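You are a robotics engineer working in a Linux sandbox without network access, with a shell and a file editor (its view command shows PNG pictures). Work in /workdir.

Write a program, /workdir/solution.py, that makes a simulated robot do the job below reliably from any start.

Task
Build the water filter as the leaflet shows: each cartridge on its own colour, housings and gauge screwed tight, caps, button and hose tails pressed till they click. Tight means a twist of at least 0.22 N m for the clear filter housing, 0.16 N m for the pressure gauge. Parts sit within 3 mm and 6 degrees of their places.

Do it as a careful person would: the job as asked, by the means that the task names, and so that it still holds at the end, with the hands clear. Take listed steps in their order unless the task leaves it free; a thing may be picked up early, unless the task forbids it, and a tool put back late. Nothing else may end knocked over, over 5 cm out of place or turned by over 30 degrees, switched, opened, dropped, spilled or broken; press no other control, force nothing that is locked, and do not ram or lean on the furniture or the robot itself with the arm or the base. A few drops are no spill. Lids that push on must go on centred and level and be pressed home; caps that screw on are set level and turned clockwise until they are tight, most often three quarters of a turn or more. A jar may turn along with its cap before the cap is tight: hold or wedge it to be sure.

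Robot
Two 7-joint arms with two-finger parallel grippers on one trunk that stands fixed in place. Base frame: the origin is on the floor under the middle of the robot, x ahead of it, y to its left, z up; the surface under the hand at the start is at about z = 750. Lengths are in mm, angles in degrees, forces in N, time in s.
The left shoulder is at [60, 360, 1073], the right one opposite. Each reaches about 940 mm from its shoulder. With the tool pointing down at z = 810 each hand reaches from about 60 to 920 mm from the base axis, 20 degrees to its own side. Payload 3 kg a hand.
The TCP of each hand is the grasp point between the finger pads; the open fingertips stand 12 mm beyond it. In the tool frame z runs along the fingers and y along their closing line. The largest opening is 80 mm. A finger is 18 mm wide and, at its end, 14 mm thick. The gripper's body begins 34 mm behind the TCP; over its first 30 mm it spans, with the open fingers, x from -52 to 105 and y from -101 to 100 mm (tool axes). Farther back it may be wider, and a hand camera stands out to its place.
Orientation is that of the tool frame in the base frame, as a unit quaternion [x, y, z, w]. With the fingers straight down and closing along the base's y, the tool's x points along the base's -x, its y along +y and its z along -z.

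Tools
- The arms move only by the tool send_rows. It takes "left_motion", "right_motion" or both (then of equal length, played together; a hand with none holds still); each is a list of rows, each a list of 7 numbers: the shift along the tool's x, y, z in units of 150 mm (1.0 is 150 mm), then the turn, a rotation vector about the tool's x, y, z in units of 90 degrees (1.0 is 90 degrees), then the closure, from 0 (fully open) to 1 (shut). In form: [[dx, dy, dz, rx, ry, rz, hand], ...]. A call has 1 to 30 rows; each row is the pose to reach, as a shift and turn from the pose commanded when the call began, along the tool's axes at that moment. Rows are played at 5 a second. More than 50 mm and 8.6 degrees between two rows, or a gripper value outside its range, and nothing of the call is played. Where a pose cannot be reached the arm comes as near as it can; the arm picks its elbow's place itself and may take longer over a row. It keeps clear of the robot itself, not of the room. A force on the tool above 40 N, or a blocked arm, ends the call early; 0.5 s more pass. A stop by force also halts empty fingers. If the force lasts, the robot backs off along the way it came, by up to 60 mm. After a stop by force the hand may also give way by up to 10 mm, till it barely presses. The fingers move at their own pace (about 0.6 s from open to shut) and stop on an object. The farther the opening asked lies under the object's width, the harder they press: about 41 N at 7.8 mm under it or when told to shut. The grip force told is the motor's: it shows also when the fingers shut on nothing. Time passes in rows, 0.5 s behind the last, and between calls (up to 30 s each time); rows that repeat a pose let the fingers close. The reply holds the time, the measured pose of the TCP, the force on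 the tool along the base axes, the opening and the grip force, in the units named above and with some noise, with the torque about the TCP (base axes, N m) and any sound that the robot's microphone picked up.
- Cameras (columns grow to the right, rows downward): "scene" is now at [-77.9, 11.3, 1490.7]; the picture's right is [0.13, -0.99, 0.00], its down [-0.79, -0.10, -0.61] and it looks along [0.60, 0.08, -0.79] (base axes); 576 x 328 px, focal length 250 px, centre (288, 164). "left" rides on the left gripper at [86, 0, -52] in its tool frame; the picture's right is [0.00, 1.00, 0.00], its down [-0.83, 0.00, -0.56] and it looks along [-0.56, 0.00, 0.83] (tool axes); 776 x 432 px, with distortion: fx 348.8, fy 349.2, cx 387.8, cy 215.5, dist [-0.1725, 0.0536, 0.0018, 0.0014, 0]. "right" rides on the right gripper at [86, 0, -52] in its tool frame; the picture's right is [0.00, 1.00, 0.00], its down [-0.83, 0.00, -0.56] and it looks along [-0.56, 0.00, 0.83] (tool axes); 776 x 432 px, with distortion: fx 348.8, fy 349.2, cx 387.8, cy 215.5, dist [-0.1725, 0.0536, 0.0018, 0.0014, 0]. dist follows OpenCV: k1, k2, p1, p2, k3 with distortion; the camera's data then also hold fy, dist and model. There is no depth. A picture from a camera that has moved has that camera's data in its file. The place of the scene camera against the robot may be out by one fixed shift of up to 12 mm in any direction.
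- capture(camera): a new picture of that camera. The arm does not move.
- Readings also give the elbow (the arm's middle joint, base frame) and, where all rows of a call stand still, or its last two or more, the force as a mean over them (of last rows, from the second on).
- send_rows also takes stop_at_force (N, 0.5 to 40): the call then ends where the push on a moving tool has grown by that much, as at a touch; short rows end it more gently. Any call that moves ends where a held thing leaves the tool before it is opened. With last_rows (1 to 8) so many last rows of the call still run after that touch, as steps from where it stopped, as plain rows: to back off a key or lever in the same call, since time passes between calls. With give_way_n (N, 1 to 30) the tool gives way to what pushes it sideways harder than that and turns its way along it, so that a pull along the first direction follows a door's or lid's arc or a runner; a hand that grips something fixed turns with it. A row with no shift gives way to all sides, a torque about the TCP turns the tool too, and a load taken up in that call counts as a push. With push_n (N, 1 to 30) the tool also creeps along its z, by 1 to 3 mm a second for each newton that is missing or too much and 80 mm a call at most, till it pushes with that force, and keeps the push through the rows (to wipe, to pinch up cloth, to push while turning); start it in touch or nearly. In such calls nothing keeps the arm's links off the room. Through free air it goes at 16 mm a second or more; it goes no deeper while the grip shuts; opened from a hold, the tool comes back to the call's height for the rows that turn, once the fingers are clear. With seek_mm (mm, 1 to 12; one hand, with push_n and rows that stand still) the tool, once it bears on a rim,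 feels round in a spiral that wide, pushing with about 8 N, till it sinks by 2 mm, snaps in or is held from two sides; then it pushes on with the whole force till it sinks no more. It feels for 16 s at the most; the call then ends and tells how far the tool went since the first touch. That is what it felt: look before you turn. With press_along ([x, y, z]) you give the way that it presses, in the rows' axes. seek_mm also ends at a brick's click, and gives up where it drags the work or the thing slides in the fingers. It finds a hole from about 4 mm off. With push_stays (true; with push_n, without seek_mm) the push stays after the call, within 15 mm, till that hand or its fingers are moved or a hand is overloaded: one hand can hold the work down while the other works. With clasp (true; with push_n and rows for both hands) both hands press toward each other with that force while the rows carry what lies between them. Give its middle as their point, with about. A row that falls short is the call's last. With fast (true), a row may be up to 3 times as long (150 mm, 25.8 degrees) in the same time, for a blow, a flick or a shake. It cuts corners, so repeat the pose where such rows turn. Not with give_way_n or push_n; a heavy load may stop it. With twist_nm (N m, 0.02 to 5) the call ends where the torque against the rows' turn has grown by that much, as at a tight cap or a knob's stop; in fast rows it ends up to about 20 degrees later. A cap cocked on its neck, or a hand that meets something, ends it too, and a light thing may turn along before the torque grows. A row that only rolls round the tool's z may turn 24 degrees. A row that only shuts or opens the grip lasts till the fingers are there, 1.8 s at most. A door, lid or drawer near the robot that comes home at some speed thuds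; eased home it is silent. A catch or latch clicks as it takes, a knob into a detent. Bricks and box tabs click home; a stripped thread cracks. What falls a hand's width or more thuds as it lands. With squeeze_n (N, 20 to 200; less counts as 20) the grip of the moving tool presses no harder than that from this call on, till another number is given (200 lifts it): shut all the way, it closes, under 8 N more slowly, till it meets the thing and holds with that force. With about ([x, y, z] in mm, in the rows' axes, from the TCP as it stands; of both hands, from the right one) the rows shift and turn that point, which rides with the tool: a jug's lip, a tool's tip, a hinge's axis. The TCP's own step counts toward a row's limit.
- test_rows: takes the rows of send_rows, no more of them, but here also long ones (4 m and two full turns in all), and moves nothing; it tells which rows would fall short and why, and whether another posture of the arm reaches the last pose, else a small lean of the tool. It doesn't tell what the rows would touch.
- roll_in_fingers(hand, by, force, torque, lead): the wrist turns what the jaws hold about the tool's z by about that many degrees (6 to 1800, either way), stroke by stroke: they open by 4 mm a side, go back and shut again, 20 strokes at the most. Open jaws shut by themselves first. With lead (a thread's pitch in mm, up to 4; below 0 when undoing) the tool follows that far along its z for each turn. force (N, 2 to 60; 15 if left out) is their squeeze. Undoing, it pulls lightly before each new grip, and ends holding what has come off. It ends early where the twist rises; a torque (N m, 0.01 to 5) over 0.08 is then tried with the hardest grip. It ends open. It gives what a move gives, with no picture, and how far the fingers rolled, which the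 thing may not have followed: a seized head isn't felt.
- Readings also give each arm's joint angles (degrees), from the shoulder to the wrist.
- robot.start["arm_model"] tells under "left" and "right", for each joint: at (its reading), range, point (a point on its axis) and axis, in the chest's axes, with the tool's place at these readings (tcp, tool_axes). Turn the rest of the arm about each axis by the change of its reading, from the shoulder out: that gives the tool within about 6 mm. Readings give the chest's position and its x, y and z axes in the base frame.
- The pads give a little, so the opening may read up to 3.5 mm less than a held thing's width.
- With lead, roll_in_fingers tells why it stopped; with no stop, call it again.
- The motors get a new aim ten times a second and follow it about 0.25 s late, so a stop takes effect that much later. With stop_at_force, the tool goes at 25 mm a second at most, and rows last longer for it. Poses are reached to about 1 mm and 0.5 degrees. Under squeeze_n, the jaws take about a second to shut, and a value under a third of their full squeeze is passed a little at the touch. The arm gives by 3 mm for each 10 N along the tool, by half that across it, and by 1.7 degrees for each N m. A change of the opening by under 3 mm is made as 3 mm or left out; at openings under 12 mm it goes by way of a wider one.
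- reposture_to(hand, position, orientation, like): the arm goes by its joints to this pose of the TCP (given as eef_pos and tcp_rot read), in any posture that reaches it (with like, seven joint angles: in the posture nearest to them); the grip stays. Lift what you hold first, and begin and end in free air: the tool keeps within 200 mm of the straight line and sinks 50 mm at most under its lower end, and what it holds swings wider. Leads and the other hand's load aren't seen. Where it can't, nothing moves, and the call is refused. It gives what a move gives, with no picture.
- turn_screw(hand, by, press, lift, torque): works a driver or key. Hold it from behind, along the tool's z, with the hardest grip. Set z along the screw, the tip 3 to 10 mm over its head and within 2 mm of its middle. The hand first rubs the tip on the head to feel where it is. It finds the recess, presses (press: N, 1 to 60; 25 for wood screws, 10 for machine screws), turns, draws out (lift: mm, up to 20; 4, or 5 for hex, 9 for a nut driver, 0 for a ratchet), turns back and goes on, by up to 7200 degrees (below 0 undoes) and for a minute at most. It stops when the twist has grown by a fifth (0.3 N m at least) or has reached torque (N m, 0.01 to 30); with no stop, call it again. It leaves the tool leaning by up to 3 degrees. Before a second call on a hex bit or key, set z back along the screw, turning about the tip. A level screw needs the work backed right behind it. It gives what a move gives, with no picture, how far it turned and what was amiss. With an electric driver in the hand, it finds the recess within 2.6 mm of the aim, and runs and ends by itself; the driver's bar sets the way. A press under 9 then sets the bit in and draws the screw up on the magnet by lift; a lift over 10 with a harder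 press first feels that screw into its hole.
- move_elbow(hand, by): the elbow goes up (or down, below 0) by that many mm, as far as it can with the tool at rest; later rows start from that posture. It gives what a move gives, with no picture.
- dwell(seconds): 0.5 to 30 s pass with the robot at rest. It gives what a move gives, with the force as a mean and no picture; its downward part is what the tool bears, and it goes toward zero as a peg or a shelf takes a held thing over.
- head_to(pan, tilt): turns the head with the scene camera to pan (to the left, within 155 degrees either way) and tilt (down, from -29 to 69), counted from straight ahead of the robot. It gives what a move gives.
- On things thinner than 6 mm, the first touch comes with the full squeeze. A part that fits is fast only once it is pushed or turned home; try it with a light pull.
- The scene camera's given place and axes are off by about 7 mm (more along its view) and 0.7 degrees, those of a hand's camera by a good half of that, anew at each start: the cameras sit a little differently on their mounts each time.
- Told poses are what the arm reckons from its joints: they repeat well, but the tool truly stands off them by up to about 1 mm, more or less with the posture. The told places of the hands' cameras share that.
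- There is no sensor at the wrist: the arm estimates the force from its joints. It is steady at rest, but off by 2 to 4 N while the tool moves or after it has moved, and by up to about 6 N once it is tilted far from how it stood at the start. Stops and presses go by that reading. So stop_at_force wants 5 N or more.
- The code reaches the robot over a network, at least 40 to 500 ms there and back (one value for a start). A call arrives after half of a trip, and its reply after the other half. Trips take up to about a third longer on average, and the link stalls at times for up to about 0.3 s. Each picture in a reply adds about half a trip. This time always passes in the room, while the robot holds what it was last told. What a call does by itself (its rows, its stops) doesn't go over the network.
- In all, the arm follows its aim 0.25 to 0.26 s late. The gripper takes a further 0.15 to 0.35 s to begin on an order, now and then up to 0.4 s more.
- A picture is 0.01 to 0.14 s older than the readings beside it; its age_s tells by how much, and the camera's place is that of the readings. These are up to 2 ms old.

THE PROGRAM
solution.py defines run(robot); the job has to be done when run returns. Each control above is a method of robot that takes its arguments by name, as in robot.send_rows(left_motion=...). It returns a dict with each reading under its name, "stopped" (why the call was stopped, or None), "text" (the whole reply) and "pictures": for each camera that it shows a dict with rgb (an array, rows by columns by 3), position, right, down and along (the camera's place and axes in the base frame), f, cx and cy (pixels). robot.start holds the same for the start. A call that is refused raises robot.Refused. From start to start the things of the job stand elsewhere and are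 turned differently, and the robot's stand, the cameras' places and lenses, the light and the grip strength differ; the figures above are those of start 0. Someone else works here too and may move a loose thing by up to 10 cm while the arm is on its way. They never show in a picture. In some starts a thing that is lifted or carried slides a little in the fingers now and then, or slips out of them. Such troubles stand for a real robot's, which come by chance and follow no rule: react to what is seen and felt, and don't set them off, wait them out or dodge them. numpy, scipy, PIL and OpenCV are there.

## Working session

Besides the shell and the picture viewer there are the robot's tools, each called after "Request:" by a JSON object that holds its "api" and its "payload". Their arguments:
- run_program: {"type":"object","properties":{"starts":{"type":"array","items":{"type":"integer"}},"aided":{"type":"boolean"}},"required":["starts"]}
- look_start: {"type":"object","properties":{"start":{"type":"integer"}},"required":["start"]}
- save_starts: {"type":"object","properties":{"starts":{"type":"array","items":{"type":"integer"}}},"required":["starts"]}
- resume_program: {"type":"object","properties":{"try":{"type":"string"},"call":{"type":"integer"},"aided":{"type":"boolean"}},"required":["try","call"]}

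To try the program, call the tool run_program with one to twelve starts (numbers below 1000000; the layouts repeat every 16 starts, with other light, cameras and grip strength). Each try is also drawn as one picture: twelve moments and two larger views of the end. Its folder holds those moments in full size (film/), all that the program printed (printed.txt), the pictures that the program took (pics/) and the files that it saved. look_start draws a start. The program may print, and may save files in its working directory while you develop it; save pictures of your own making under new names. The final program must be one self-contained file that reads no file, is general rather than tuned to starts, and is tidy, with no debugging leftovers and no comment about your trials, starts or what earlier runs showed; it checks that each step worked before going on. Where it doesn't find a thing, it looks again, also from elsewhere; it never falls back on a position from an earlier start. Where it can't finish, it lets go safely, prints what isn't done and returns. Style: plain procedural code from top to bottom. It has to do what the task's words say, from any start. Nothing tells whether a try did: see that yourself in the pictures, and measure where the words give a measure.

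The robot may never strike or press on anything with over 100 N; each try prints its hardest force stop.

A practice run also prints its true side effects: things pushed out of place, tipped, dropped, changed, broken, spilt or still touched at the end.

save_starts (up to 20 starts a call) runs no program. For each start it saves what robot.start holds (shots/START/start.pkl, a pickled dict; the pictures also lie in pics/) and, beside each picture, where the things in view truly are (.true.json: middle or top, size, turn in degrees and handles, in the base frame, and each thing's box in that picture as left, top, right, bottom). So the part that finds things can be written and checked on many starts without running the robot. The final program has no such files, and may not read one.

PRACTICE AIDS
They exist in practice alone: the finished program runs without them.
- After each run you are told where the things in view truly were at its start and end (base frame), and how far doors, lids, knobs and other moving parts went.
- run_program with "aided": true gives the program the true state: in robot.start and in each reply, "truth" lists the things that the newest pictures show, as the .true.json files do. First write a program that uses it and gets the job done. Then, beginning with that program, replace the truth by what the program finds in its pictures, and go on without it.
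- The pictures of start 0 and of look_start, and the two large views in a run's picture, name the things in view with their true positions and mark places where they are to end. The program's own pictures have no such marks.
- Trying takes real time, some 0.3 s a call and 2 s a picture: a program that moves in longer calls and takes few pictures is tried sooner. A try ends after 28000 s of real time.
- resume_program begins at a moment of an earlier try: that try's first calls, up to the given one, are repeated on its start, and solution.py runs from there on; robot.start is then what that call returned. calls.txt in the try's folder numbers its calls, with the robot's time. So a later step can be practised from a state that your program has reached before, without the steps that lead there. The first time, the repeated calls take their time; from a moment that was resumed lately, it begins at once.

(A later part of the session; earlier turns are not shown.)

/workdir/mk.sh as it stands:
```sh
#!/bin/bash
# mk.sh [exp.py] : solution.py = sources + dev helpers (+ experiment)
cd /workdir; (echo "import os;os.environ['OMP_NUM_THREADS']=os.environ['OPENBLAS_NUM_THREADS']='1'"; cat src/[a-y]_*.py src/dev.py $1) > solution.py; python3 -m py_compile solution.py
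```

```bash
cd /workdir && cat src/j_take.py src/l_run.py
```

```text
# ---------------------------------------------------------------- taking parts and setting them down

# Grips from a part's end and from its side: the width between the pads, the TCP's distance from its foot, and how far askew.
END_GRIP = {"button": (18.7, 18.5), "tail": (9.8, 32), "gauge": (37.1, 26), "ring": (5.3, 14.2), "cap": (24.7, 18),
            "housing": (37, 152), **{colour: (32, 92) for colour in COLOURS}}
SIDE_GRIP = {"tail": (17.1, (8,), (0, 14, 28)), "housing": (53, (80, 95, 65, 110, 50, 35), (0, 18, 30)),
             **{colour: (32, (45, 58, 32, 72, 20, 84), (0, 22, 45)) for colour in COLOURS}}
RING_WALL = 25.3
HOVER = 60.0
MOST_LEAN = (-28.0, 45.0)       # with the hand low over the bench: the camera downward, and upward


def leaning(part, ways):
    """For a part that lies far out: these ways to take it, with the hand leaning so that it reaches farther."""
    axis, outward, leaned = part["rot"][:, 2], (middle(part) - (60, np.copysign(360, part["p"][1]), 0)) * (1, 1, 0), []
    for _, cost, width, gap, p, upright in ways if np.linalg.norm(outward) > 750 else ():
        for lean in (14, 28) if abs(upright[:, 1] @ axis) < 0.1 else ():
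            rot = turn(np.cross(outward, UP), lean) @ upright
            rot = swing(rot[:, 1], rot[:, 1] - rot[:, 1] @ axis * axis) @ rot
            if gaps(skin(part), HAND_BOXES, p[None], rot[None])[0] > 0.5:
                leaned.append(("other", cost + lean, width, gap, p, rot))
    return leaned


def grasps(part):
    """The ways to take a part. From the "end" it can be mounted, from the "side" handed over, else only moved."""
    kind, foot, axis, tilt = part["kind"], part["p"], part["rot"][:, 2], tilt_of(part)
    bearing, (width, height), ways = bearing_of(part), END_GRIP[kind], []
    if kind == "ring":
        for yaw in YAWS:
            aligned = swing(UP, axis) @ tool_down(yaw)
            for n, rot in enumerate((aligned, tool_down(yaw))[:1 + (tilt > 5)]):
                ways += [("end", 2 * n, width, 14, foot + axis * 2.5 + side * RING_WALL * aligned[:, 1] - rot[:, 2] * (height - 2.5), rot)
                         for side in (-1, 1)]
    elif tilt < 9:
        ways = [("end", 0, width, width + 15, foot + axis * height, swing(UP, axis) @ tool_down(yaw)) for yaw in YAWS]
    elif tilt > 50 and kind in SIDE_GRIP:
        across, heights, skews = SIDE_GRIP[kind]
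        for askew in {sign * skew for skew in skews for sign in (-1, 1)}:
            slant = np.radians(abs(askew))
            gap = max(across + 15, across / np.cos(slant) + 18 * np.tan(slant) + 7)
            for flip in (0, 180):
                rot, use = tool_down(bearing + askew + flip), "other" if flip or askew else "side"
                ways += [(use, (askew / 8) ** 2 + n, across, gap, foot + axis * s, rot) for n, s in enumerate(heights)]
                ways += [("other", (askew / 8) ** 2 + 5, width, width + 15, foot + axis * 29, rot)] * (kind == "tail")
    else:
        for flip, lean in ((180, max(-tilt, MOST_LEAN[0])), (0, min(tilt, MOST_LEAN[1]))):
            for yaw, askew in [(yaw, 0) for yaw in YAWS[::2]] if tilt > 160 else [(bearing + flip, a) for a in (0, -18, 18)]:
                for share in (1, 0.6, 0.2):
                    rot = tool_down(yaw + askew, lean * share)
                    ways.append(("other", (askew / 8) ** 2 + max(tilt - abs(lean) * share, 0) / 6, width, width + 15,
                                 foot + axis * (height - 8.5) - rot[:, 2] * 8.5, rot))
    if kind in STUBBY and abs(tilt - 90) < 15:
        for rot in (tool_down(bearing - 90), tool_down(bearing + 90)):
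            ways += [("other", 25 + abs(x), height_of(kind), height_of(kind) + 10, middle(part) + x * rot[:, 0], rot) for x in (-4, 0, 4)]
    ways += leaning(part, ways)
    on_slab = over_base(middle(part)) and middle(part)[2] > MAT_Z + SLAB and lowest(part) > MAT_Z + 20
    floor = max(lowest(part), (S["base"]["p"][2] + SLAB + 0.5) * on_slab)
    for use, cost, width, gap, p, rot in ways:
        tips = p + filled((-9, -gap / 2 - 14, 12), (9, gap / 2 + 14, 12), 9) @ rot.T
        too_low = max(floor + (1.6 if kind == "ring" else 2.5) - tips[:, 2].min(), 0)
        cost += 3 * max((S["floor"][cell_of(tips)] + 1 - tips[:, 2] - too_low).max(), 0) + 8 * too_low * (kind == "ring")
        cost += 25 * sum(np.linalg.norm(p - plan["p"]) < 14 and angle_of(rot @ plan["rot"].T) < 25 for plan in S["failed"])
        yield dict(part=part, use=use, cost=cost, p=p + UP * too_low, rot=rot, width=width, gap=gap)


def jostled(way, lots):
    """The things that a long, lying part would swing into as fingers that come askew turn it square."""
    part, across = way["part"], way["rot"][:, 1]
    axis, radius = part["rot"][:, 2], radius_of(part["kind"])
    if part["kind"] not in SIDE_GRIP or abs(axis @ across) < 0.1:
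        return []
    along = np.linspace(radius / 2, height_of(part["kind"]) - radius / 2, 16) - (way["p"] - part["p"]) @ axis
    spines = way["p"] + along[:, None] * unit(axis - np.multiply.outer((0, 0.5, 1), axis @ across * across))[:, None]
    rooms = [cKDTree(points).query(spines)[0].min(1) for _, points in lots]
    return [thing for (thing, _), (now, *swung) in zip(lots, rooms) if min(swung) < min(now - 1, radius + 4)]


def best_grasp(part, afterwards):
    """The cheapest way to take a part, given the cost of what must follow for each hand and kind of grip."""
    every, lots, plans = list(grasps(part)), obstacles([part]), []
    for way in every:
        hit = jostled(way, lots)
        way.update(cost=way["cost"] + BLOCKED * len(hit), blocker=next(filter(None, hit), None) if S["failures"] < 3 else None)
    for width, gap in {(way["width"], way["gap"]) for way in every}:
        ways = [way for way in every if (way["width"], way["gap"]) == (width, gap)]
        p, rot = (np.array([way[key] for way in ways]) for key in ("p", "rot"))
        for hand in HANDS:
            cost, blocker = rate(hand, p, rot, finger_boxes(gap) + finger_boxes(width), lots)
            cost += 1.0 * (hand != S["busy"]) + angle_of(rot @ DOWN.T) / 120 + np.maximum(-SIDE[hand] * p[:, 1], 0) / 60
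            plans += [dict(way, hand=hand, blocker=thing or way["blocker"], cost=way["cost"] + more + afterwards.get((hand, way["use"]), 0))
                      for way, more, thing in zip(ways, cost, blocker)]
    return min(plans, key=lambda plan: plan["cost"])


def confirm(hand, part):
    """Find a loose part anew in a close picture or else in one from higher up, with more of it in view and less shade."""
    p, rot = aimed_pose(hand)
    for higher, least in ((0, 0.32), (80, 0.48)):
        if higher:
            move(hand, p + UP * higher, rot)
        views = [look(hand)]
        if refit(part, views, (4, 4, 1, 6, 6, 6), starts=other_rests(part), least=least, reaches=(12, 8, 5, 3, 2)):
            settle(part, views)
            if higher:
                move(hand, p, rot)
            return
    raise Trouble(f"the {part['kind']} is not where it was")


def check_hold(hand, view, spread):
    """See how the part sits in the fingers. The spread is along and about the tool's axes."""
    part, rot = held(hand), view["tool_axes"]
    slid = [(part["p"] - UP * far, part["rot"]) for far in (3.5, 7, 12) if spread[2] > 1.2]
    if refit(part, [view], spread, rot, slid, least=0.22):
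        mind_hole(part, [view])
    attach(part, hand)


def seize(hand, part, width, slack=0.0):
    """Shut the fingers on a part, which comes to lie midway between the pads."""
    opening = grip(hand, 0, 20 if part["kind"] == "ring" else 200)
    if not width - 1.7 < opening < width + 1.7 + slack:
        grip(hand, width + 12)
        raise Trouble(f"the fingers did not get the {part['kind']}")
    attach(part, hand)
    (foot, axes), askew = part["local"], max(opening - width - 1.5, 0) / 22
    axis, along = unit(np.clip(axes[:, 2], (-1, -askew, -1), (1, askew, 1))), foot @ axes[:, 2]
    aside = np.copysign(RING_WALL - 1.2, foot[1]) * (part["kind"] == "ring")
    if abs(axes[1, 2]) > 0.9:
        axis, along = np.array([0, np.sign(axes[1, 2]), 0]), -width / 2
    part.update(local=((foot - axes[:, 2] * along) * (1, 0, 1) + axis * along + (0, aside, 0), swing(axes[:, 2], axis) @ axes), width=width)


def pick(plan):
    """Look at a part from just above it and take it. Tells whether it still lay so that the plan held."""
    hand, part = plan["hand"], plan["part"]
    park(OTHER[hand])
    S["gap"][hand], S["spot"] = plan["gap"], middle(part)
    S["failed"].append(plan)
    travel(hand, plan["p"] - plan["rot"][:, 2] * HOVER, plan["rot"])
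    confirm(hand, part)
    apart = lambda way: np.linalg.norm(way["p"] - plan["p"]) + angle_of(way["rot"] @ plan["rot"].T)
    way = min((way for way in grasps(part) if all(way[key] == plan[key] for key in ("use", "width", "gap"))), key=apart, default=None)
    if way is None or apart(way) > 14:
        S["failed"].pop()
        return False
    if feel_to(hand, way["p"], way["rot"]) > 4 and tool_pose(hand)[0][2] > MAT_Z + 15.5:
        raise Trouble(f"the fingers do not get down beside the {part['kind']}")
    if part["kind"] == "ring":
        move(hand, way["p"], way["rot"])
    seize(hand, part, way["width"], way["gap"] - way["width"] - 6 if way["use"] == "other" else part["kind"] == "ring")
    check_hold(hand, look(hand), (0.8, 0.4, 1.0, 0.3, 0.5 if way["use"] == "end" else 3, 0.3))
    p, rot = aimed_pose(hand)
    if not pull_free(hand, line((p, rot), (p + UP * 20, rot), 5)):
        let_go(hand)
        raise Trouble(f"the {part['kind']} does not come free")
    S["failed"].pop()
    S["spot"] = None
    return True


def meeting(giver):
    """Where the giver holds its part upright, low over the bench, for the other hand to take it from above."""
    part, taker = held(giver), OTHER[giver]
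    (foot, axes), lots, base = part["local"], obstacles([part]), S["base"]["p"]
    p, rot, cost = [], [], []
    for ahead in (0.3, 0.7):
        level = frame([ahead, -SIDE[giver], 0], -UP)
        for x in (420, base[0] - 110, base[0] - 50):
            for y in (0, 90 * SIDE[giver]):
                for z in (920, 960, 1000, 1050, 1100):
                    p.append((x, y, z))
                    rot.append(swing(level @ axes[:, 2], UP) @ level)
                    cost.append((z - 920) / 25 + abs(x - base[0] + 110) / 30)
    p, rot = np.array(p), np.array(rot)
    cost += rate(giver, p, rot, finger_boxes(80) + load_boxes(giver), lots, 110)[0]
    top, down = p + rot @ foot + UP * END_GRIP[part["kind"]][1], np.array([frame(-UP, one[:, 2]) for one in rot])
    cost += rate(taker, top, down, [], lots)[0]
    if cost.min() >= BLOCKED:
        raise Trouble("there is no room to pass a part from hand to hand")
    return p[cost.argmin()], rot[cost.argmin()]


def hand_over(giver):
    """Stand a part that is held from its side upright, see it from two places, and take it by its end with the other hand."""
    part, taker = held(giver), OTHER[giver]
    (width, height), wide = END_GRIP[part["kind"]], reading(giver, "opening") + 16
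    travel(giver, *meeting(giver))
    follow()
    (pads, level), views = tool_pose(giver), []

    def end():
        axis = part["rot"][:, 2]
        return part["p"] + axis * max(height, (pads - part["p"]) @ axis + 24), frame(-axis, level[:, 2])

    S["gap"][taker] = width + 16
    for aside in (-70 * np.sign(level[0, 1]), 0):
        travel(taker, end()[0] + UP * HOVER + level[:, 1] * aside, end()[1])
        views.append(look(taker))
    slid = [(part["p"] + way * far, part["rot"]) for way in (-UP, level[:, 2]) for far in (5, 10)]
    if not refit(part, views, (3, 1.5, 2.5, 1, 4, 1), level, slid, least=0.25):
        raise Trouble(f"the {part['kind']} is not seen in the other hand")
    attach(part, giver)
    if feel_to(taker, *end()) > 3:
        raise Trouble(f"the fingers do not get down beside the {part['kind']}")
    follow()
    seize(taker, part, width, 2)
    grip(giver, wide)
    back_off(giver, 110)
    check_hold(taker, look(taker), (1.0, 0.4, 1.0, 0.3, 1.5, 0.3))
    park(giver)
    return taker


def loosen(hand, by):
    """Take the load off the hand, then open it by so much."""
    follow()
    held(hand)["on"] = None
    eased = (0, 0, -0.42 * max(-reading(hand, "force") @ tool_pose(hand)[1][:, 2], 0))
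    send_rows(hand, [(eased, np.zeros(3), gap) for gap in (0, reading(hand, "opening") + by)])


def let_go(hand):
    """Open the hand and draw it back. Out of a ring it leans away, so as not to wedge."""
    part = held(hand)
    ring = part["kind"] == "ring"
    loosen(hand, 4 if ring else 12)
    for lean in (6, 14) if ring else (0,):
        p, rot = aimed_pose(hand)
        leaned = turn(np.cross(UP, p - middle(part)), lean) @ rot
        out = p + 13 * (rot - leaned)[:, 2] + UP
        if pull_free(hand, line((p, rot), (out, leaned)) + line((out, leaned), (out - 25 * leaned[:, 2], leaned), 5)):
            return back_off(hand, HOVER - 26)
    raise Trouble(f"the fingers do not come away from the {part['kind']}")


def within_reach(hand, spots):
    """Whether the hand works with ease at these spots on the bench."""
    return np.abs(np.hypot(spots[:, 0] - 60, spots[:, 1] - 360 * SIDE[hand]) - 510) < 230


def set_down(hand, for_both=False):
    """Put the held part on a free spot: as upright as can be, or lying if it is held from the side."""
    part = held(hand)
    kind, (foot, axes), lots = part["kind"], part["local"], obstacles([part])
    slant, half = np.degrees(np.arctan2(-axes[0, 2], -axes[2, 2])) * (abs(axes[1, 2]) < 0.9), height_of(kind) / 2
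    lying = kind in SIDE_GRIP and bool(abs(slant) > 60)
    rot = np.array([tool_down(yaw, np.clip(np.copysign(90 * lying, slant) - slant, *MOST_LEAN)) for yaw in YAWS])
    rot = rot[(rot @ axes)[:, 0, 2] > -0.3] if lying else rot[::2]
    under = lowest(new_thing(kind, rot[0] @ foot, rot[0] @ axes))
    boxes = finger_boxes(reading(hand, "opening") + 15) + load_boxes(hand) + [((-125, -102, -98), (125, 102, -48))] * lying
    spots = np.dstack([BENCH, S["floor"]])[::5, ::5][S["room"][::5, ::5] > radius_of(kind) + 10]
    free = cKDTree(np.concatenate([points for _, points in lots])[:, :2]).query(spots[:, :2])[0] - radius_of(kind)
    merit = np.minimum(free, 110) - 0.12 * np.linalg.norm(spots - tool_pose(hand)[0], axis=1)
    merit -= 200 * for_both * ~within_reach(OTHER[hand], spots)
    merit[(free < 15) | ~within_reach(hand, spots)] = -np.inf
    plans = []
    while len(plans) < 6 and merit.max() > -np.inf:
        spot = spots[merit.argmax()]
        p = spot - (rot @ (foot + axes[:, 2] * half)) * (1, 1, 0) + UP * (0.7 - under)
        ends = cell_of(spot + np.multiply.outer((-half, half), rot @ axes[:, 2]))
        flat = ((S["floor"][ends] == spot[2]) & (S["room"][ends] > 15)).all(0)
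        cost = np.where(flat, angle_of(rot @ tool_pose(hand)[1].T) / 120, np.inf)
        if cost.min() < np.inf:
            cost += rate(hand, p, rot, boxes, lots)[0]
        if cost.min() < BLOCKED:
            plans.append((cost.min() - merit.max() / 8, p[cost.argmin()], rot[cost.argmin()]))
        merit[np.linalg.norm(spots - spot, axis=1) < 40] = -np.inf
    if not plans:
        raise Trouble(f"there is no room to set the {kind} down")
    _, p, rot = min(plans, key=lambda plan: plan[0])
    travel(hand, p - rot[:, 2] * 25, rot)
    feel_to(hand, p, rot, step=3)
    let_go(hand)
    if not lying and kind != "ring":
        tilt = min((tilt for tilt, _ in RESTS[kind]), key=lambda tilt: abs(tilt - tilt_of(part)))
        part.update(resting(kind, middle(part)[:2], tilt, bearing_of(part), p[2] - 0.7 + under))


# ---------------------------------------------------------------- the job

# The leaflet's steps in their order: the kind of part and its place on the base.
STEPS = ([("button", "button"), ("tail", "in"), ("tail", "out"), ("gauge", "gauge")] + [("ring", colour) for colour in COLOURS]
         + [(colour, colour) for colour in COLOURS] + [(kind, colour) for kind in ("cap", "housing") for colour in COLOURS])


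def next_move(kind, mounts):
    """The plan for the next part to take: one of this kind, or a thing that is in its way."""
    best, afterwards = min(mounts.values(), key=lambda plan: plan["cost"]), {}
    detour = best["cost"] + 30
    for hand in HANDS:
        afterwards.update({(hand, "end"): min(mounts[hand]["cost"], detour), (hand, "other"): detour + 10,
                           (hand, "side"): 5 + min(mounts[OTHER[hand]]["cost"], detour)})
    plan = min((best_grasp(part, afterwards) for part in things_of(kind) if not part["on"]), key=lambda plan: plan["cost"])
    plan["mount"] = plan["use"] != "other" and mounts[plan["hand"] if plan["use"] == "end" else OTHER[plan["hand"]]]["cost"] <= detour
    plan["blocker"] = best["blocker"] or plan["blocker"]
    for _ in range(3):
        if plan["blocker"] and plan["cost"] < np.inf:
            plan = dict(best_grasp(plan["blocker"], {(hand, "other"): 10 for hand in HANDS}), mount=False)
    if plan["blocker"] or plan["cost"] == np.inf:
        raise Trouble(f"no hand can get at the {plan['part']['kind']}")
    return plan


def free_hands():
    """Leave a held part on its seat if it has entered there, else put it on the bench, and get the hands clear."""
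    for hand in (S["busy"], OTHER[S["busy"]]):
        if held(hand) and reading(hand, "opening") < 2:
            forget(held(hand))
        p, rot = aimed_pose(hand)
        if held(hand) and held(hand) is seat_taken():
            let_go(hand)
        elif p[2] < (900 if held(hand) else 1100):
            pull_free(hand, line((p, rot), (p + 50 * (UP if held(hand) else -rot[:, 2]), rot), 5))
    for hand in HANDS:
        if held(hand):
            park(OTHER[hand])
            check_hold(hand, look(hand), (1.5, 0.5, 2, 0.5, 5, 0.5))
            set_down(hand)


def recover():
    """After trouble: get the hands free, and look round where it happened."""
    spot, S["spot"] = tool_pose(S["busy"])[0] if S["spot"] is None else S["spot"], None
    free_hands()
    look_round(spot)


def install(kind):
    """Do one step of the leaflet, clearing the way, standing the part up and starting again as often as need be."""
    trouble, S["failures"] = None, 0
    for _ in range(30):
        try:
            if trouble:
                trouble = None
                recover()
            if not things_of("base") or all(part["on"] for part in things_of(kind)):
                take_stock(overview(20 * S["failures"]), BENCH)
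            if not things_of("base") or all(part["on"] for part in things_of(kind)):
                raise Trouble(f"the {kind if things_of('base') else 'base'} is not to be seen")
            mounts = {hand: mounting(hand) for hand in HANDS}
            best = min(mounts.values(), key=lambda plan: plan["cost"])
            if seat_taken() and best["cost"] < BLOCKED:
                say(f"PLAN #{DEV['n']} finish", S["step"])  #DEV
                return finish(seat_taken(), best)
            plan = next_move(kind, mounts)
            note_plan(plan)  #DEV
            if pick(plan):
                hand = hand_over(plan["hand"]) if plan["use"] == "side" else plan["hand"]
                if plan["mount"]:
                    return mount(hand)
                set_down(hand, for_both=plan["part"]["kind"] == kind)
        except Trouble as error:
            trouble, S["failures"] = error, S["failures"] + 1
            note_trouble(error)  #DEV
            if S["failures"] > 13:
                raise
            print(f"Trying again because {error}.")
    raise Trouble(f"the {kind} could not be brought to its seat")


def wind_up():
    """Put down what is still held and take both hands clear."""
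    try:
        if any(held(hand) for hand in HANDS):
            free_hands()
        for hand in (S["busy"], OTHER[S["busy"]]):
            park(hand)
    except Trouble as trouble:
        print(f"The hands could not be taken clear: {trouble}.")


def run(robot):
    begin(robot)
    left = list(STEPS)
    try:
        first_survey()
        while left:
            S["step"] = left[0]
            install(left[0][0])
            left.pop(0)
        print("The water filter is built.")
    except Trouble as trouble:
        print(f"Stopped because {trouble}. Not done:", ", ".join(f"{kind} ({place})" for kind, place in left))
    wind_up()
```

```bash
cd /workdir && cat src/k_mount.py src/h_clear.py
```

```text
# ---------------------------------------------------------------- mounting parts

# Heights of a part's foot over the base's bottom: seated, surely entered on its seat, and clear of all under it.
SEATS = {"button": (30.5, 36.5, 72), "tail": (30.5, 36.5, 72), "gauge": (30.5, 37.7, 72), "ring": (30.3, 45, 90),
         "cap": (145, 149.5, 180), "housing": (35, 47.5, 175), **{colour: (46, 62.5, 92) for colour in COLOURS}}
CLICKS = ("button", "tail", "cap")
# Threads: pitch (mm), the usual turn till tight (degrees), and the twist to end with (N m).
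THREADS = {"gauge": (1.25, 1450, 0.28), "housing": (3.0, 1080, 0.34)}


def seat_line():
    """The line on which this step's part goes home: its point at the level of the base's bottom, and its direction."""
    kind, place = S["step"]
    follow()
    if kind == "cap":
        cartridge = things_of(place)[0]
        return cartridge["p"] - cartridge["rot"][:, 2] * BOSS_TOP, cartridge["rot"][:, 2]
    return S["base"]["p"] + S["base"]["rot"] @ (*{**PEGS, **BOSSES}[place], 0), S["base"]["rot"][:, 2]


def foot_height(part):
    point, axis = seat_line()
    return float((part["p"] - point) @ axis)


def off_line(part):
    point, axis = seat_line()
    return float(np.linalg.norm(np.cross(part["p"] - point, axis)))


def seat_taken():
    """The part, not yet fast, that has entered on this step's seat."""
    kind = S["step"][0]
    (seat, entered, _), slack = SEATS[kind], 4 * (kind == "ring")
    return next((part for part in things_of(kind) if part["on"] != "base" and seat - 8 < foot_height(part) < entered + 2 + slack
                 and off_line(part) < 4 + slack and tilt_of(part) < 30), None)


def put_home(part, higher=0.0):
    point, axis = seat_line()
    part.update(p=point + axis * (SEATS[part["kind"]][0] + higher), rot=swing(UP, axis))


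def see_on_seat(part, views):
    """Fit a part on this step's seat, at home, higher up or, if it is a ring, hanging aslant. Tells whether it is there."""
    kind, axis = part["kind"], seat_line()[1]
    put_home(part)
    starts = [(part["p"] + axis * z, part["rot"]) for z in np.arange(5, SEATS[kind][1] - SEATS[kind][0] + 2, 5)]
    starts += [(part["p"] + axis * 8, turn(heading(yaw), 17) @ part["rot"]) for yaw in YAWS[::4] if kind == "ring"]
    return refit(part, views, (0.8, 0.8, 2, 3, 3, 0.1), starts=starts, least=0.3, reaches=(6, 4, 3, 2))


def find_on_seat(views):
    part = new_thing(S["step"][0], np.zeros(3), np.eye(3))
    put_home(part)
    if see_on_seat(part, best_views(part, views)) and (part["evidence"] > 0 or part["kind"] != "housing"):
        S["things"].append(part)


def over_seat(local, height, rot):
    """The tool's pose, near this attitude, that holds a part on its seat's line at this height."""
    point, axis = seat_line()
    rot = swing(rot @ local[1][:, 2], axis) @ rot
    return point + axis * height - rot @ local[0], rot


def mounting(hand):
    """The cheapest attitude for this hand at the seat. For a thread it is the start of a stroke of so many degrees."""
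    kind = S["step"][0]
    local, (seat, _, clear) = held(hand)["local"] if held(hand) else (UP * END_GRIP[kind][1], DOWN), SEATS[kind]
    p, rot = (np.array(column) for column in zip(*(over_seat(local, seat + 14 * (kind == "ring"), tool_down(yaw)) for yaw in YAWS)))
    cost, blocker = rate(hand, p, rot, [], obstacles([held(hand), seat_taken()]), clear - seat)
    plans = []
    for steps in (9, 7, 5, 3) if kind in THREADS else (0,):
        for first in range(len(YAWS)):
            worst = max(range(first - steps, first + 1), key=lambda k: cost[k])
            effort = angle_of(rot[first] @ tool_pose(hand)[1].T) / 120 + (30 / steps if steps else 0)
            plans.append(dict(hand=hand, cost=cost[worst] + effort, blocker=blocker[worst], rot=tool_down(YAWS[first]), stroke=15.0 * steps))
    return min(plans, key=lambda plan: plan["cost"])


def sight(hand):
    """Look where the seat is and how the part sits in the fingers."""
    (kind, place), view = S["step"], look(hand)
    if not refit(S["base"], [view], (3, 3, 0.3, 0.2, 0.2, 1.5), least=0.23, reaches=(12, 8, 5, 3, 2)):
        raise Trouble("the base is not where it was")
    follow()
    if kind == "cap":
        refit(things_of(place)[0], [view], (1, 1, 0.3, 0.7, 0.7, 0.1))
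        attach(things_of(place)[0], "base")
    if held(hand):
        check_hold(hand, view, (0.7, 0.7, 1, 3, 3, 0.3) if kind == "ring" else (0.7, 0.3, 1.5, 0.2, 1.5, 0.2))
    return view


def push(hand, force, **options):
    """Push along the fingers. Beyond 30 N, the most that can be asked for, a short step against the arm's spring adds to it."""
    if force > 30:
        send_rows(hand, [((0, 0, 1.6), (0, 0, 0), 0)] * 3)
    else:
        send(hand, [aimed_pose(hand)] * 5, push_n=force, **options)


def lay_ring(hand, rot):
    """Drop the held ring round its boss. The inner finger keeps wide of the spigot till the last moment."""
    ring, (_, entered, clear) = held(hand), SEATS["ring"]
    at = lambda height, wide: over_seat((ring["local"][0] * (1, wide, 0) + UP * 15.5, DOWN), height, rot)
    travel(hand, *at(clear, 1.17))
    for pose in ((entered + 7, 1.17), (entered, 1)):
        sight(hand)
        if feel_to(hand, *at(*pose)) > 3:
            raise Trouble("the ring meets something on its way down")
    note_height(ring)  #DEV


def engage(hand, rot):
    """Bring the held part over its seat and onto it. If it lands on the rim, feel for the way in."""
    part = held(hand)
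    seat, entered, clear = SEATS[part["kind"]]
    travel(hand, *over_seat(part["local"], clear, rot))
    sight(hand)
    if feel_to(hand, *over_seat(part["local"], entered + 9, rot)) > 8:
        raise Trouble(f"the {part['kind']} meets something on its way down")
    for _ in range(3):
        sight(hand)
        feel_to(hand, *over_seat(part["local"], seat, rot), step=2)
        note_height(part)  #DEV
        if foot_height(part) > entered:
            push(hand, 9, seek_mm=4)
            note_height(part)  #DEV
        if foot_height(part) <= entered and off_line(part) < 5.5 or S["clicked"]:
            return
        back_off(hand, max(entered + 9 - foot_height(part), 8))
    raise Trouble(f"the {part['kind']} does not go onto its seat")


def regrip(hand, part, rot, level):
    """Bring the open fingers square to a part that stands on its seat at this height, and shut them."""
    width, height = END_GRIP[part["kind"]]
    move(hand, *over_seat((UP * height, DOWN), level, rot))
    put_home(part, level - SEATS[part["kind"]][0])
    seize(hand, part, width)


def press(hand, rot):
    """Press the held part home till it clicks; a cartridge has no click. A new hold takes the side load off it."""
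    part = held(hand)
    seat = SEATS[part["kind"]][0]
    for forces in ((9, 15), (15, 22, 27, 30, 34, 38)):
        if len(forces) > 2:
            loosen(hand, 9)
            regrip(hand, part, rot, max(foot_height(part), seat + 1))
        for force in forces:
            push(hand, force)
            note_height(part)  #DEV
            if S["clicked"] or part["kind"] in COLOURS and foot_height(part) < seat + 2:
                return


def turned(pose, point, axis, degrees):
    """The pose turned clockwise about a line."""
    spin = turn(axis, -degrees)
    return point + spin @ (pose[0] - point), spin @ pose[1]


def screw(hand, rot, stroke):
    """Turn the held part down its thread stroke by stroke, then tighten it in small steps to a measured twist."""
    part, (point, axis) = held(hand), seat_line()
    kind = part["kind"]
    (pitch, usual, tight), width, seat = THREADS[kind], END_GRIP[kind][0], SEATS[kind][0]
    level, total, snug = min(foot_height(part), seat + pitch * usual / 360), 0.0, False
    twist = lambda: reading(hand, "ft_torque") @ axis
    while total < 1.7 * usual:
        start, free = aimed_pose(hand), twist()
        stopped = False
        if snug:
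            for step in range(20):
                send_rows(hand, [((0, 0, 2 * (step == 0)), (0, 0, 2), 0)])
                if twist() - free > tight + 0.1:
                    break
        else:
            stopped = send(hand, [turned(start, point, axis, angle) for angle in np.arange(7.5, stroke + 1, 7.5)], push_n=6, twist_nm=0.45)
        went, loaded = (rotvec(start[1].T @ tool_pose(hand)[1])[2] + 90) % 360 - 90, twist()
        total += max(went, 20)
        level = max(level - pitch * went / 360, foot_height(part), seat)
        part["on"] = None
        grip(hand, width + 12)
        say("stroke", kind, "went", went, "total", total, "level", level, foot_height(part), "snug", snug, "twist", loaded - twist(), loaded - free)  #DEV
        if snug and loaded - twist() > tight:
            return
        snug = loaded - twist() > 0.1 if snug else stopped
        send_rows(hand, [((0, 0, -4), (0, 0, -angle), width + 12) for angle in np.linspace(0, went, int(abs(went) / 23) + 2)])
        regrip(hand, part, rot, level)
    raise Trouble(f"the {kind} does not get tight")


def seated(part):
    """Whether the part, as it was last seen, sits at its place."""
    point, axis = seat_line()
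    say("seated", part["kind"], part["p"] - point - axis * SEATS[part["kind"]][0], angle_between(part["rot"][:, 2], axis))  #DEV
    return np.linalg.norm(part["p"] - point - axis * SEATS[part["kind"]][0]) < 3 and angle_between(part["rot"][:, 2], axis) < 6


def flatten_ring(hand, ring):
    """Bring a ring that hangs on its boss down: gather its low side in, wipe its high side off the boss, and press both."""
    point, axis = seat_line()
    slope, rots = (ring["rot"][:, 2] - axis) * (1, 1, 0), np.array([tool_down(yaw) for yaw in YAWS])
    cost = rate(hand, np.tile(point + axis * (SLAB + 15.5), (len(rots), 1)), rots, finger_boxes(68), obstacles([ring, S["base"]]))[0]
    rot = rots[(cost - 20 * np.abs(rots[:, :, 1] @ unit(slope)) + angle_of(rots @ tool_pose(hand)[1].T) / 90).argmin()]
    S["gap"][hand], at = 68, lambda height: (point + axis * height, rot)
    travel(hand, *at(SLAB + 60))
    feel_to(hand, *at(SLAB + 15.5), step=3)
    grip(hand, 54)
    grip(hand, 62)
    move(hand, *at(BOSS_TOP + 26))
    grip(hand, 36)
    feel_to(hand, *at(BOSS_TOP + 14.2), step=3)
    grip(hand, 47)
    feel_to(hand, *at(SLAB + 17.5), step=3)
    back_off(hand, HOVER)


def fasten(part, plan):
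    """Bring a part that is on its seat home, take the hand away and check the result."""
    hand, kind = plan["hand"], part["kind"]
    if kind in THREADS:
        screw(hand, plan["rot"], plan["stroke"])
        back_off(hand, HOVER)
    elif held(hand):
        if kind != "ring":
            press(hand, plan["rot"])
        let_go(hand)
    if kind in CLICKS:
        if not S["clicked"]:
            raise Trouble(f"the {kind} does not click")
    else:
        for attempt in range(3):
            if not see_on_seat(part, [sight(hand)]):
                back_off(hand, 50)
                if not see_on_seat(part, [sight(hand)]):
                    forget(part)
                    raise Trouble(f"the {kind} is not seen on its seat")
            if seated(part):
                break
            if kind != "ring" or attempt == 2:
                raise Trouble(f"the {kind} does not sit at its place")
            flatten_ring(hand, part)
    if kind not in COLOURS:
        put_home(part)
    attach(part, "base")


def mount(hand):
    """Mount the held part."""
    part, plan = held(hand), mounting(hand)
    if plan["cost"] >= BLOCKED:
        raise Trouble(f"the hand has no room at the seat of the {part['kind']}")
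    park(OTHER[hand])
    S["clicked"] = False
    (lay_ring if part["kind"] == "ring" else engage)(hand, plan["rot"])
    fasten(part, plan)


def finish(part, plan):
    """Take a new hold of a part that is already on its seat, and bring it home."""
    hand, (width, height) = plan["hand"], END_GRIP[part["kind"]]
    park(OTHER[hand])
    S["gap"][hand] = width + 15
    at = lambda higher: over_seat((UP * height, DOWN), max(foot_height(part), SEATS[part["kind"]][0]) + higher, plan["rot"])
    travel(hand, *at(HOVER))
    if part["kind"] != "ring":
        see_on_seat(part, [sight(hand)])
        if feel_to(hand, *at(0)) > 4:
            raise Trouble(f"the fingers do not get down beside the {part['kind']}")
        seize(hand, part, width)
    fasten(part, plan)


# ---------------------------------------------------------------- keeping clear

# The hand's body, the box on its back, the camera and the wrist: lower and upper corners in the tool's axes.
HAND_BOXES = [((-24, -102, -60), (24, 102, -34)), ((-32, -102, -100), (32, 102, -60)), ((-52, -14, -82), (-28, 14, -42)),
              ((20, -16, -98), (110, 16, -48)), ((-52, -52, -240), (52, 52, -100))]
FAR = 30.0          # gaps wider than this are all alike
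BLOCKED = 100.0     # the cost of a pose for each loose thing that has to be moved out of its way
SHELF_Z = 1380.0    # the underside of the shelf over the back of the bench


def filled(low, high, step):
    """Points all through a box."""
    sides = [np.linspace(a, b, int(np.ceil((b - a) / step)) + 1) for a, b in zip(low, high)]
    return np.stack(np.meshgrid(*sides), -1).reshape(-1, 3)


def skin(thing):
    """Points on the thing's outside."""
    tubes, boxes = solids([thing], True)
    points = [p + filled((*low[:2], high[2]), high, 12) @ rot.T for _, p, rot, low, high in boxes]
    for _, foot, axis, _, outer, length in tubes:
        rim = outer * heading(np.linspace(0, 360, int(8 + outer / 2), endpoint=False)) @ frame(axis, [0.6, 0.7, 0.1]).T
        points += [foot + axis * z + rim for z in np.linspace(0, length, int(length / 12) + 2)] + [foot + axis * length + rim / 2]
    return np.concatenate(points)


def obstacles(ignore=()):
    """Points on all that stands about, each lot with its thing if that is a loose part, else with None."""
    follow()
    lots = [(thing if thing["on"] is None and thing["kind"] in END_GRIP else None, skin(thing))
            for thing in S["things"] if not any(thing is other for other in ignore)]
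    lots += [(None, p + filled((*low[:2], high[2]), high, 14) @ rot.T) for _, p, rot, low, high in S["leaflet"]]
    return lots + [(None, points) for points in S["fixtures"]]


def load_boxes(hand):
    """A box round what the hand holds, in the tool's axes."""
    if not held(hand):
        return []
    points = skin(new_thing(held(hand)["kind"], *held(hand)["local"]))
    return [(points.min(0), points.max(0))]


def moving_boxes(hand):
    return HAND_BOXES + finger_boxes(max(S["gap"][hand], reading(hand, "opening"))) + load_boxes(hand)


def gaps(points, boxes, p, rot):
    """For each pose of the tool, the gap between its boxes and the points."""
    low, high = np.array(boxes, float).transpose(1, 0, 2)
    points = points[((points > p.min(0) - 300) & (points < p.max(0) + 300)).all(1)]
    local = (points - p[:, None]) @ rot
    pose, point = np.nonzero(((local > low.min(0) - FAR) & (local < high.max(0) + FAR)).all(-1))
    near, gap = local[pose, point][:, None], np.full(len(p), FAR)
    np.minimum.at(gap, pose, np.linalg.norm(np.maximum(np.maximum(low - near, near - high), 0), axis=-1).min(1))
    return gap


def underside(boxes, rot):
    """For each attitude of the tool, the height of its boxes' lowest corner over the TCP."""
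    return (np.array(boxes, float) * rot[:, None, None, 2]).min(2).sum(-1).min(-1)


def meets_shelf(p, rot):
    """For each pose of the tool, whether the wrist would come too near the shelf."""
    wrist = p - 235 * rot[:, :, 2]
    return (wrist[:, 0] + 80 > S["shelf"]) & (wrist[:, 2] + 80 > SHELF_Z)


def rate(hand, p, rot, boxes, lots, approach=60.0):
    """The cost of each pose, reached along the fingers (infinite if it can't be), and the loose thing in its way."""
    q, awkward = postures(hand, np.concatenate([p, p - approach * rot[:, :, 2]]), np.concatenate([rot, rot]))
    wrist = forward(hand, q[:len(p)])[2][:, 5]
    cost = awkward.reshape(2, -1).max(0) + (np.clip(-SIDE[hand] * wrist[:, 1] - 200, 0, 220) / 30) ** 2
    cost[(p[:, 2] + underside(HAND_BOXES, rot) < MAT_Z + 4) | (wrist[:, 2] < MAT_Z + 80) | meets_shelf(p - approach * rot[:, :, 2], rot)] = np.inf
    swept, blocker = [(np.subtract(low, (0, 0, approach)), high) for low, high in boxes + HAND_BOXES], [None] * len(p)
    for thing, points in lots:
        gap = np.minimum(gaps(points, swept, p, rot), np.linalg.norm(points[::3] - wrist[:, None], axis=2).min(1) - 75)
        close = gap < (3 if thing or S["failures"] < 3 else 0.3)
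        cost += np.where(close, BLOCKED if thing else np.inf, (np.maximum(20 - gap, 0) / 5) ** 2)
        blocker = [thing if hit else before for hit, before in zip(close, blocker)]
    return cost, blocker


def way_across(hand, p, rot, limit):
    """Poses from the hand's own to this one, turning as the joints would: straight, but for keeping x under the limit
    and keeping wide of the shoulder."""
    (p0, rot0), ends = aimed_pose(hand), (reading(hand, "joint angles"), postures(hand, p, rot)[0][0])
    places, attitudes, _, _ = forward(hand, np.linspace(*ends, 21))
    if np.linalg.norm(places[-1] - p) > 5 or angle_of(attitudes[-1] @ rot.T) > 1.5:
        raise Trouble(f"the {hand} hand does not reach {p.round()}")
    between = np.linspace(*np.minimum([p0, p], (limit, np.inf, np.inf)), 12)
    outward = (between - (60, 360 * SIDE[hand], 0)) * (1, 1, 0)
    far = np.linalg.norm(outward, axis=1, keepdims=True)
    corners = np.vstack([p0, between + unit(outward) * np.maximum(np.minimum(np.linspace(far[0], far[-1], 12), 480) - far, 0), p])
    lengths = np.r_[0, np.linalg.norm(np.diff(corners, axis=0), axis=1).cumsum()]
    spin = 20 * angle_of(attitudes[1:] @ attitudes[:-1].transpose(0, 2, 1)).max()
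    count = int(max(lengths[-1] / (25 if held(hand) else 40), spin / 7)) + 2
    attitudes = forward(hand, np.linspace(*ends, count))[1]
    attitudes[0], attitudes[-1] = rot0, rot
    return np.stack([np.interp(np.linspace(0, lengths[-1], count), lengths, side) for side in corners.T], 1), attitudes


def clear_way(hand, p, rot, limit):
    """The way across, raised over all things. Loads go low, unless a part that is not found may stand anywhere."""
    (places, attitudes), boxes = way_across(hand, p, rot, limit), moving_boxes(hand)
    points = np.concatenate([np.zeros((1, 3))] + [points for _, points in obstacles([held(hand)])])
    high = np.linalg.norm((places[-1] - places[0])[:2]) > 60 and (not held(hand) or missing())
    needed = np.maximum(places[:, 2], MAT_Z + (175 if high else 20) - underside(boxes, attitudes))
    count = np.arange(len(places))
    ramp = 20 * np.maximum(np.abs(count - count[:, None]) - 2, 0)
    while True:
        places[:, 2] = (needed - ramp).max(1)
        close = gaps(points, boxes, places, attitudes) < 18
        if not close.any():
            return places, attitudes
        needed[close] = places[close, 2] + 15


def go_across(hand, p, rot):
    """Go up as far as is needed, across, in front of the shelf if need be, and down. Tells whether the hand got there."""
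    start, ways = aimed_pose(hand), []
    for limit in (np.inf, 650, 550, 450):
        ways.append(clear_way(hand, p, rot, limit))
        if not meets_shelf(*ways[-1]).any():
            break
    across, step = list(zip(*min(ways, key=lambda way: meets_shelf(*way).sum()))), 25 if held(hand) else 40
    poses = [start] + line(start, across[0], step) + across + across[-1:] + line(across[-1], (p, rot), step) + [(p, rot)]
    if send(hand, poses[1:]) and any(word in (S["reading"]["stopped"] or "") for word in ("blocked", "force")):
        reached = np.argmin([np.linalg.norm(place - tool_pose(hand)[0]) for place, _ in poses])
        send(hand, line(aimed_pose(hand), poses[max(reached - 2, 0)], 15))
        raise Trouble(f"the {hand} arm met something on its way")
    return arrived(hand, p, rot)


def travel(hand, p, rot):
    """Go to a pose. An arm that falls short takes a new posture high over the front of the bench and goes on from there."""
    if not go_across(hand, p, rot):
        (x, y, z), attitude = aimed_pose(hand)
        high = 1010 - underside(moving_boxes(hand), np.array([attitude, DOWN])).min()
        for corner in ((x, y, max(z, 1040)), (min(x, 480), y, max(z, 1040)), (min(x, 480), y, max(z, high))):
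            send(hand, line(aimed_pose(hand), (np.array(corner), attitude), 25))
        go_by_joints(hand, np.array([480, 300 * SIDE[hand], high]), DOWN)
        if not go_across(hand, p, rot):
            raise Trouble(f"the {hand} hand does not get to {p.round()}")


def park(hand):
    """Take the hand out of the way of the other arm, and give its own arm an easy posture."""
    p = np.array([300, 580 * SIDE[hand], 1120])
    if not arrived(hand, p, DOWN):
        travel(hand, p, DOWN)
        if np.abs(reading(hand, "joint angles") - postures(hand, p, DOWN)[0][0]).max() > 15:
            go_by_joints(hand, p, DOWN)
```

```bash
cd /workdir && cat v/dry.txt | grep -c cpu; grep -E "SHORT|TROUBLE|Error|Traceback" v/dry.txt | head; ./mk.sh && rm -rf src_029 && cp -r src src_029
```

```text
13
```

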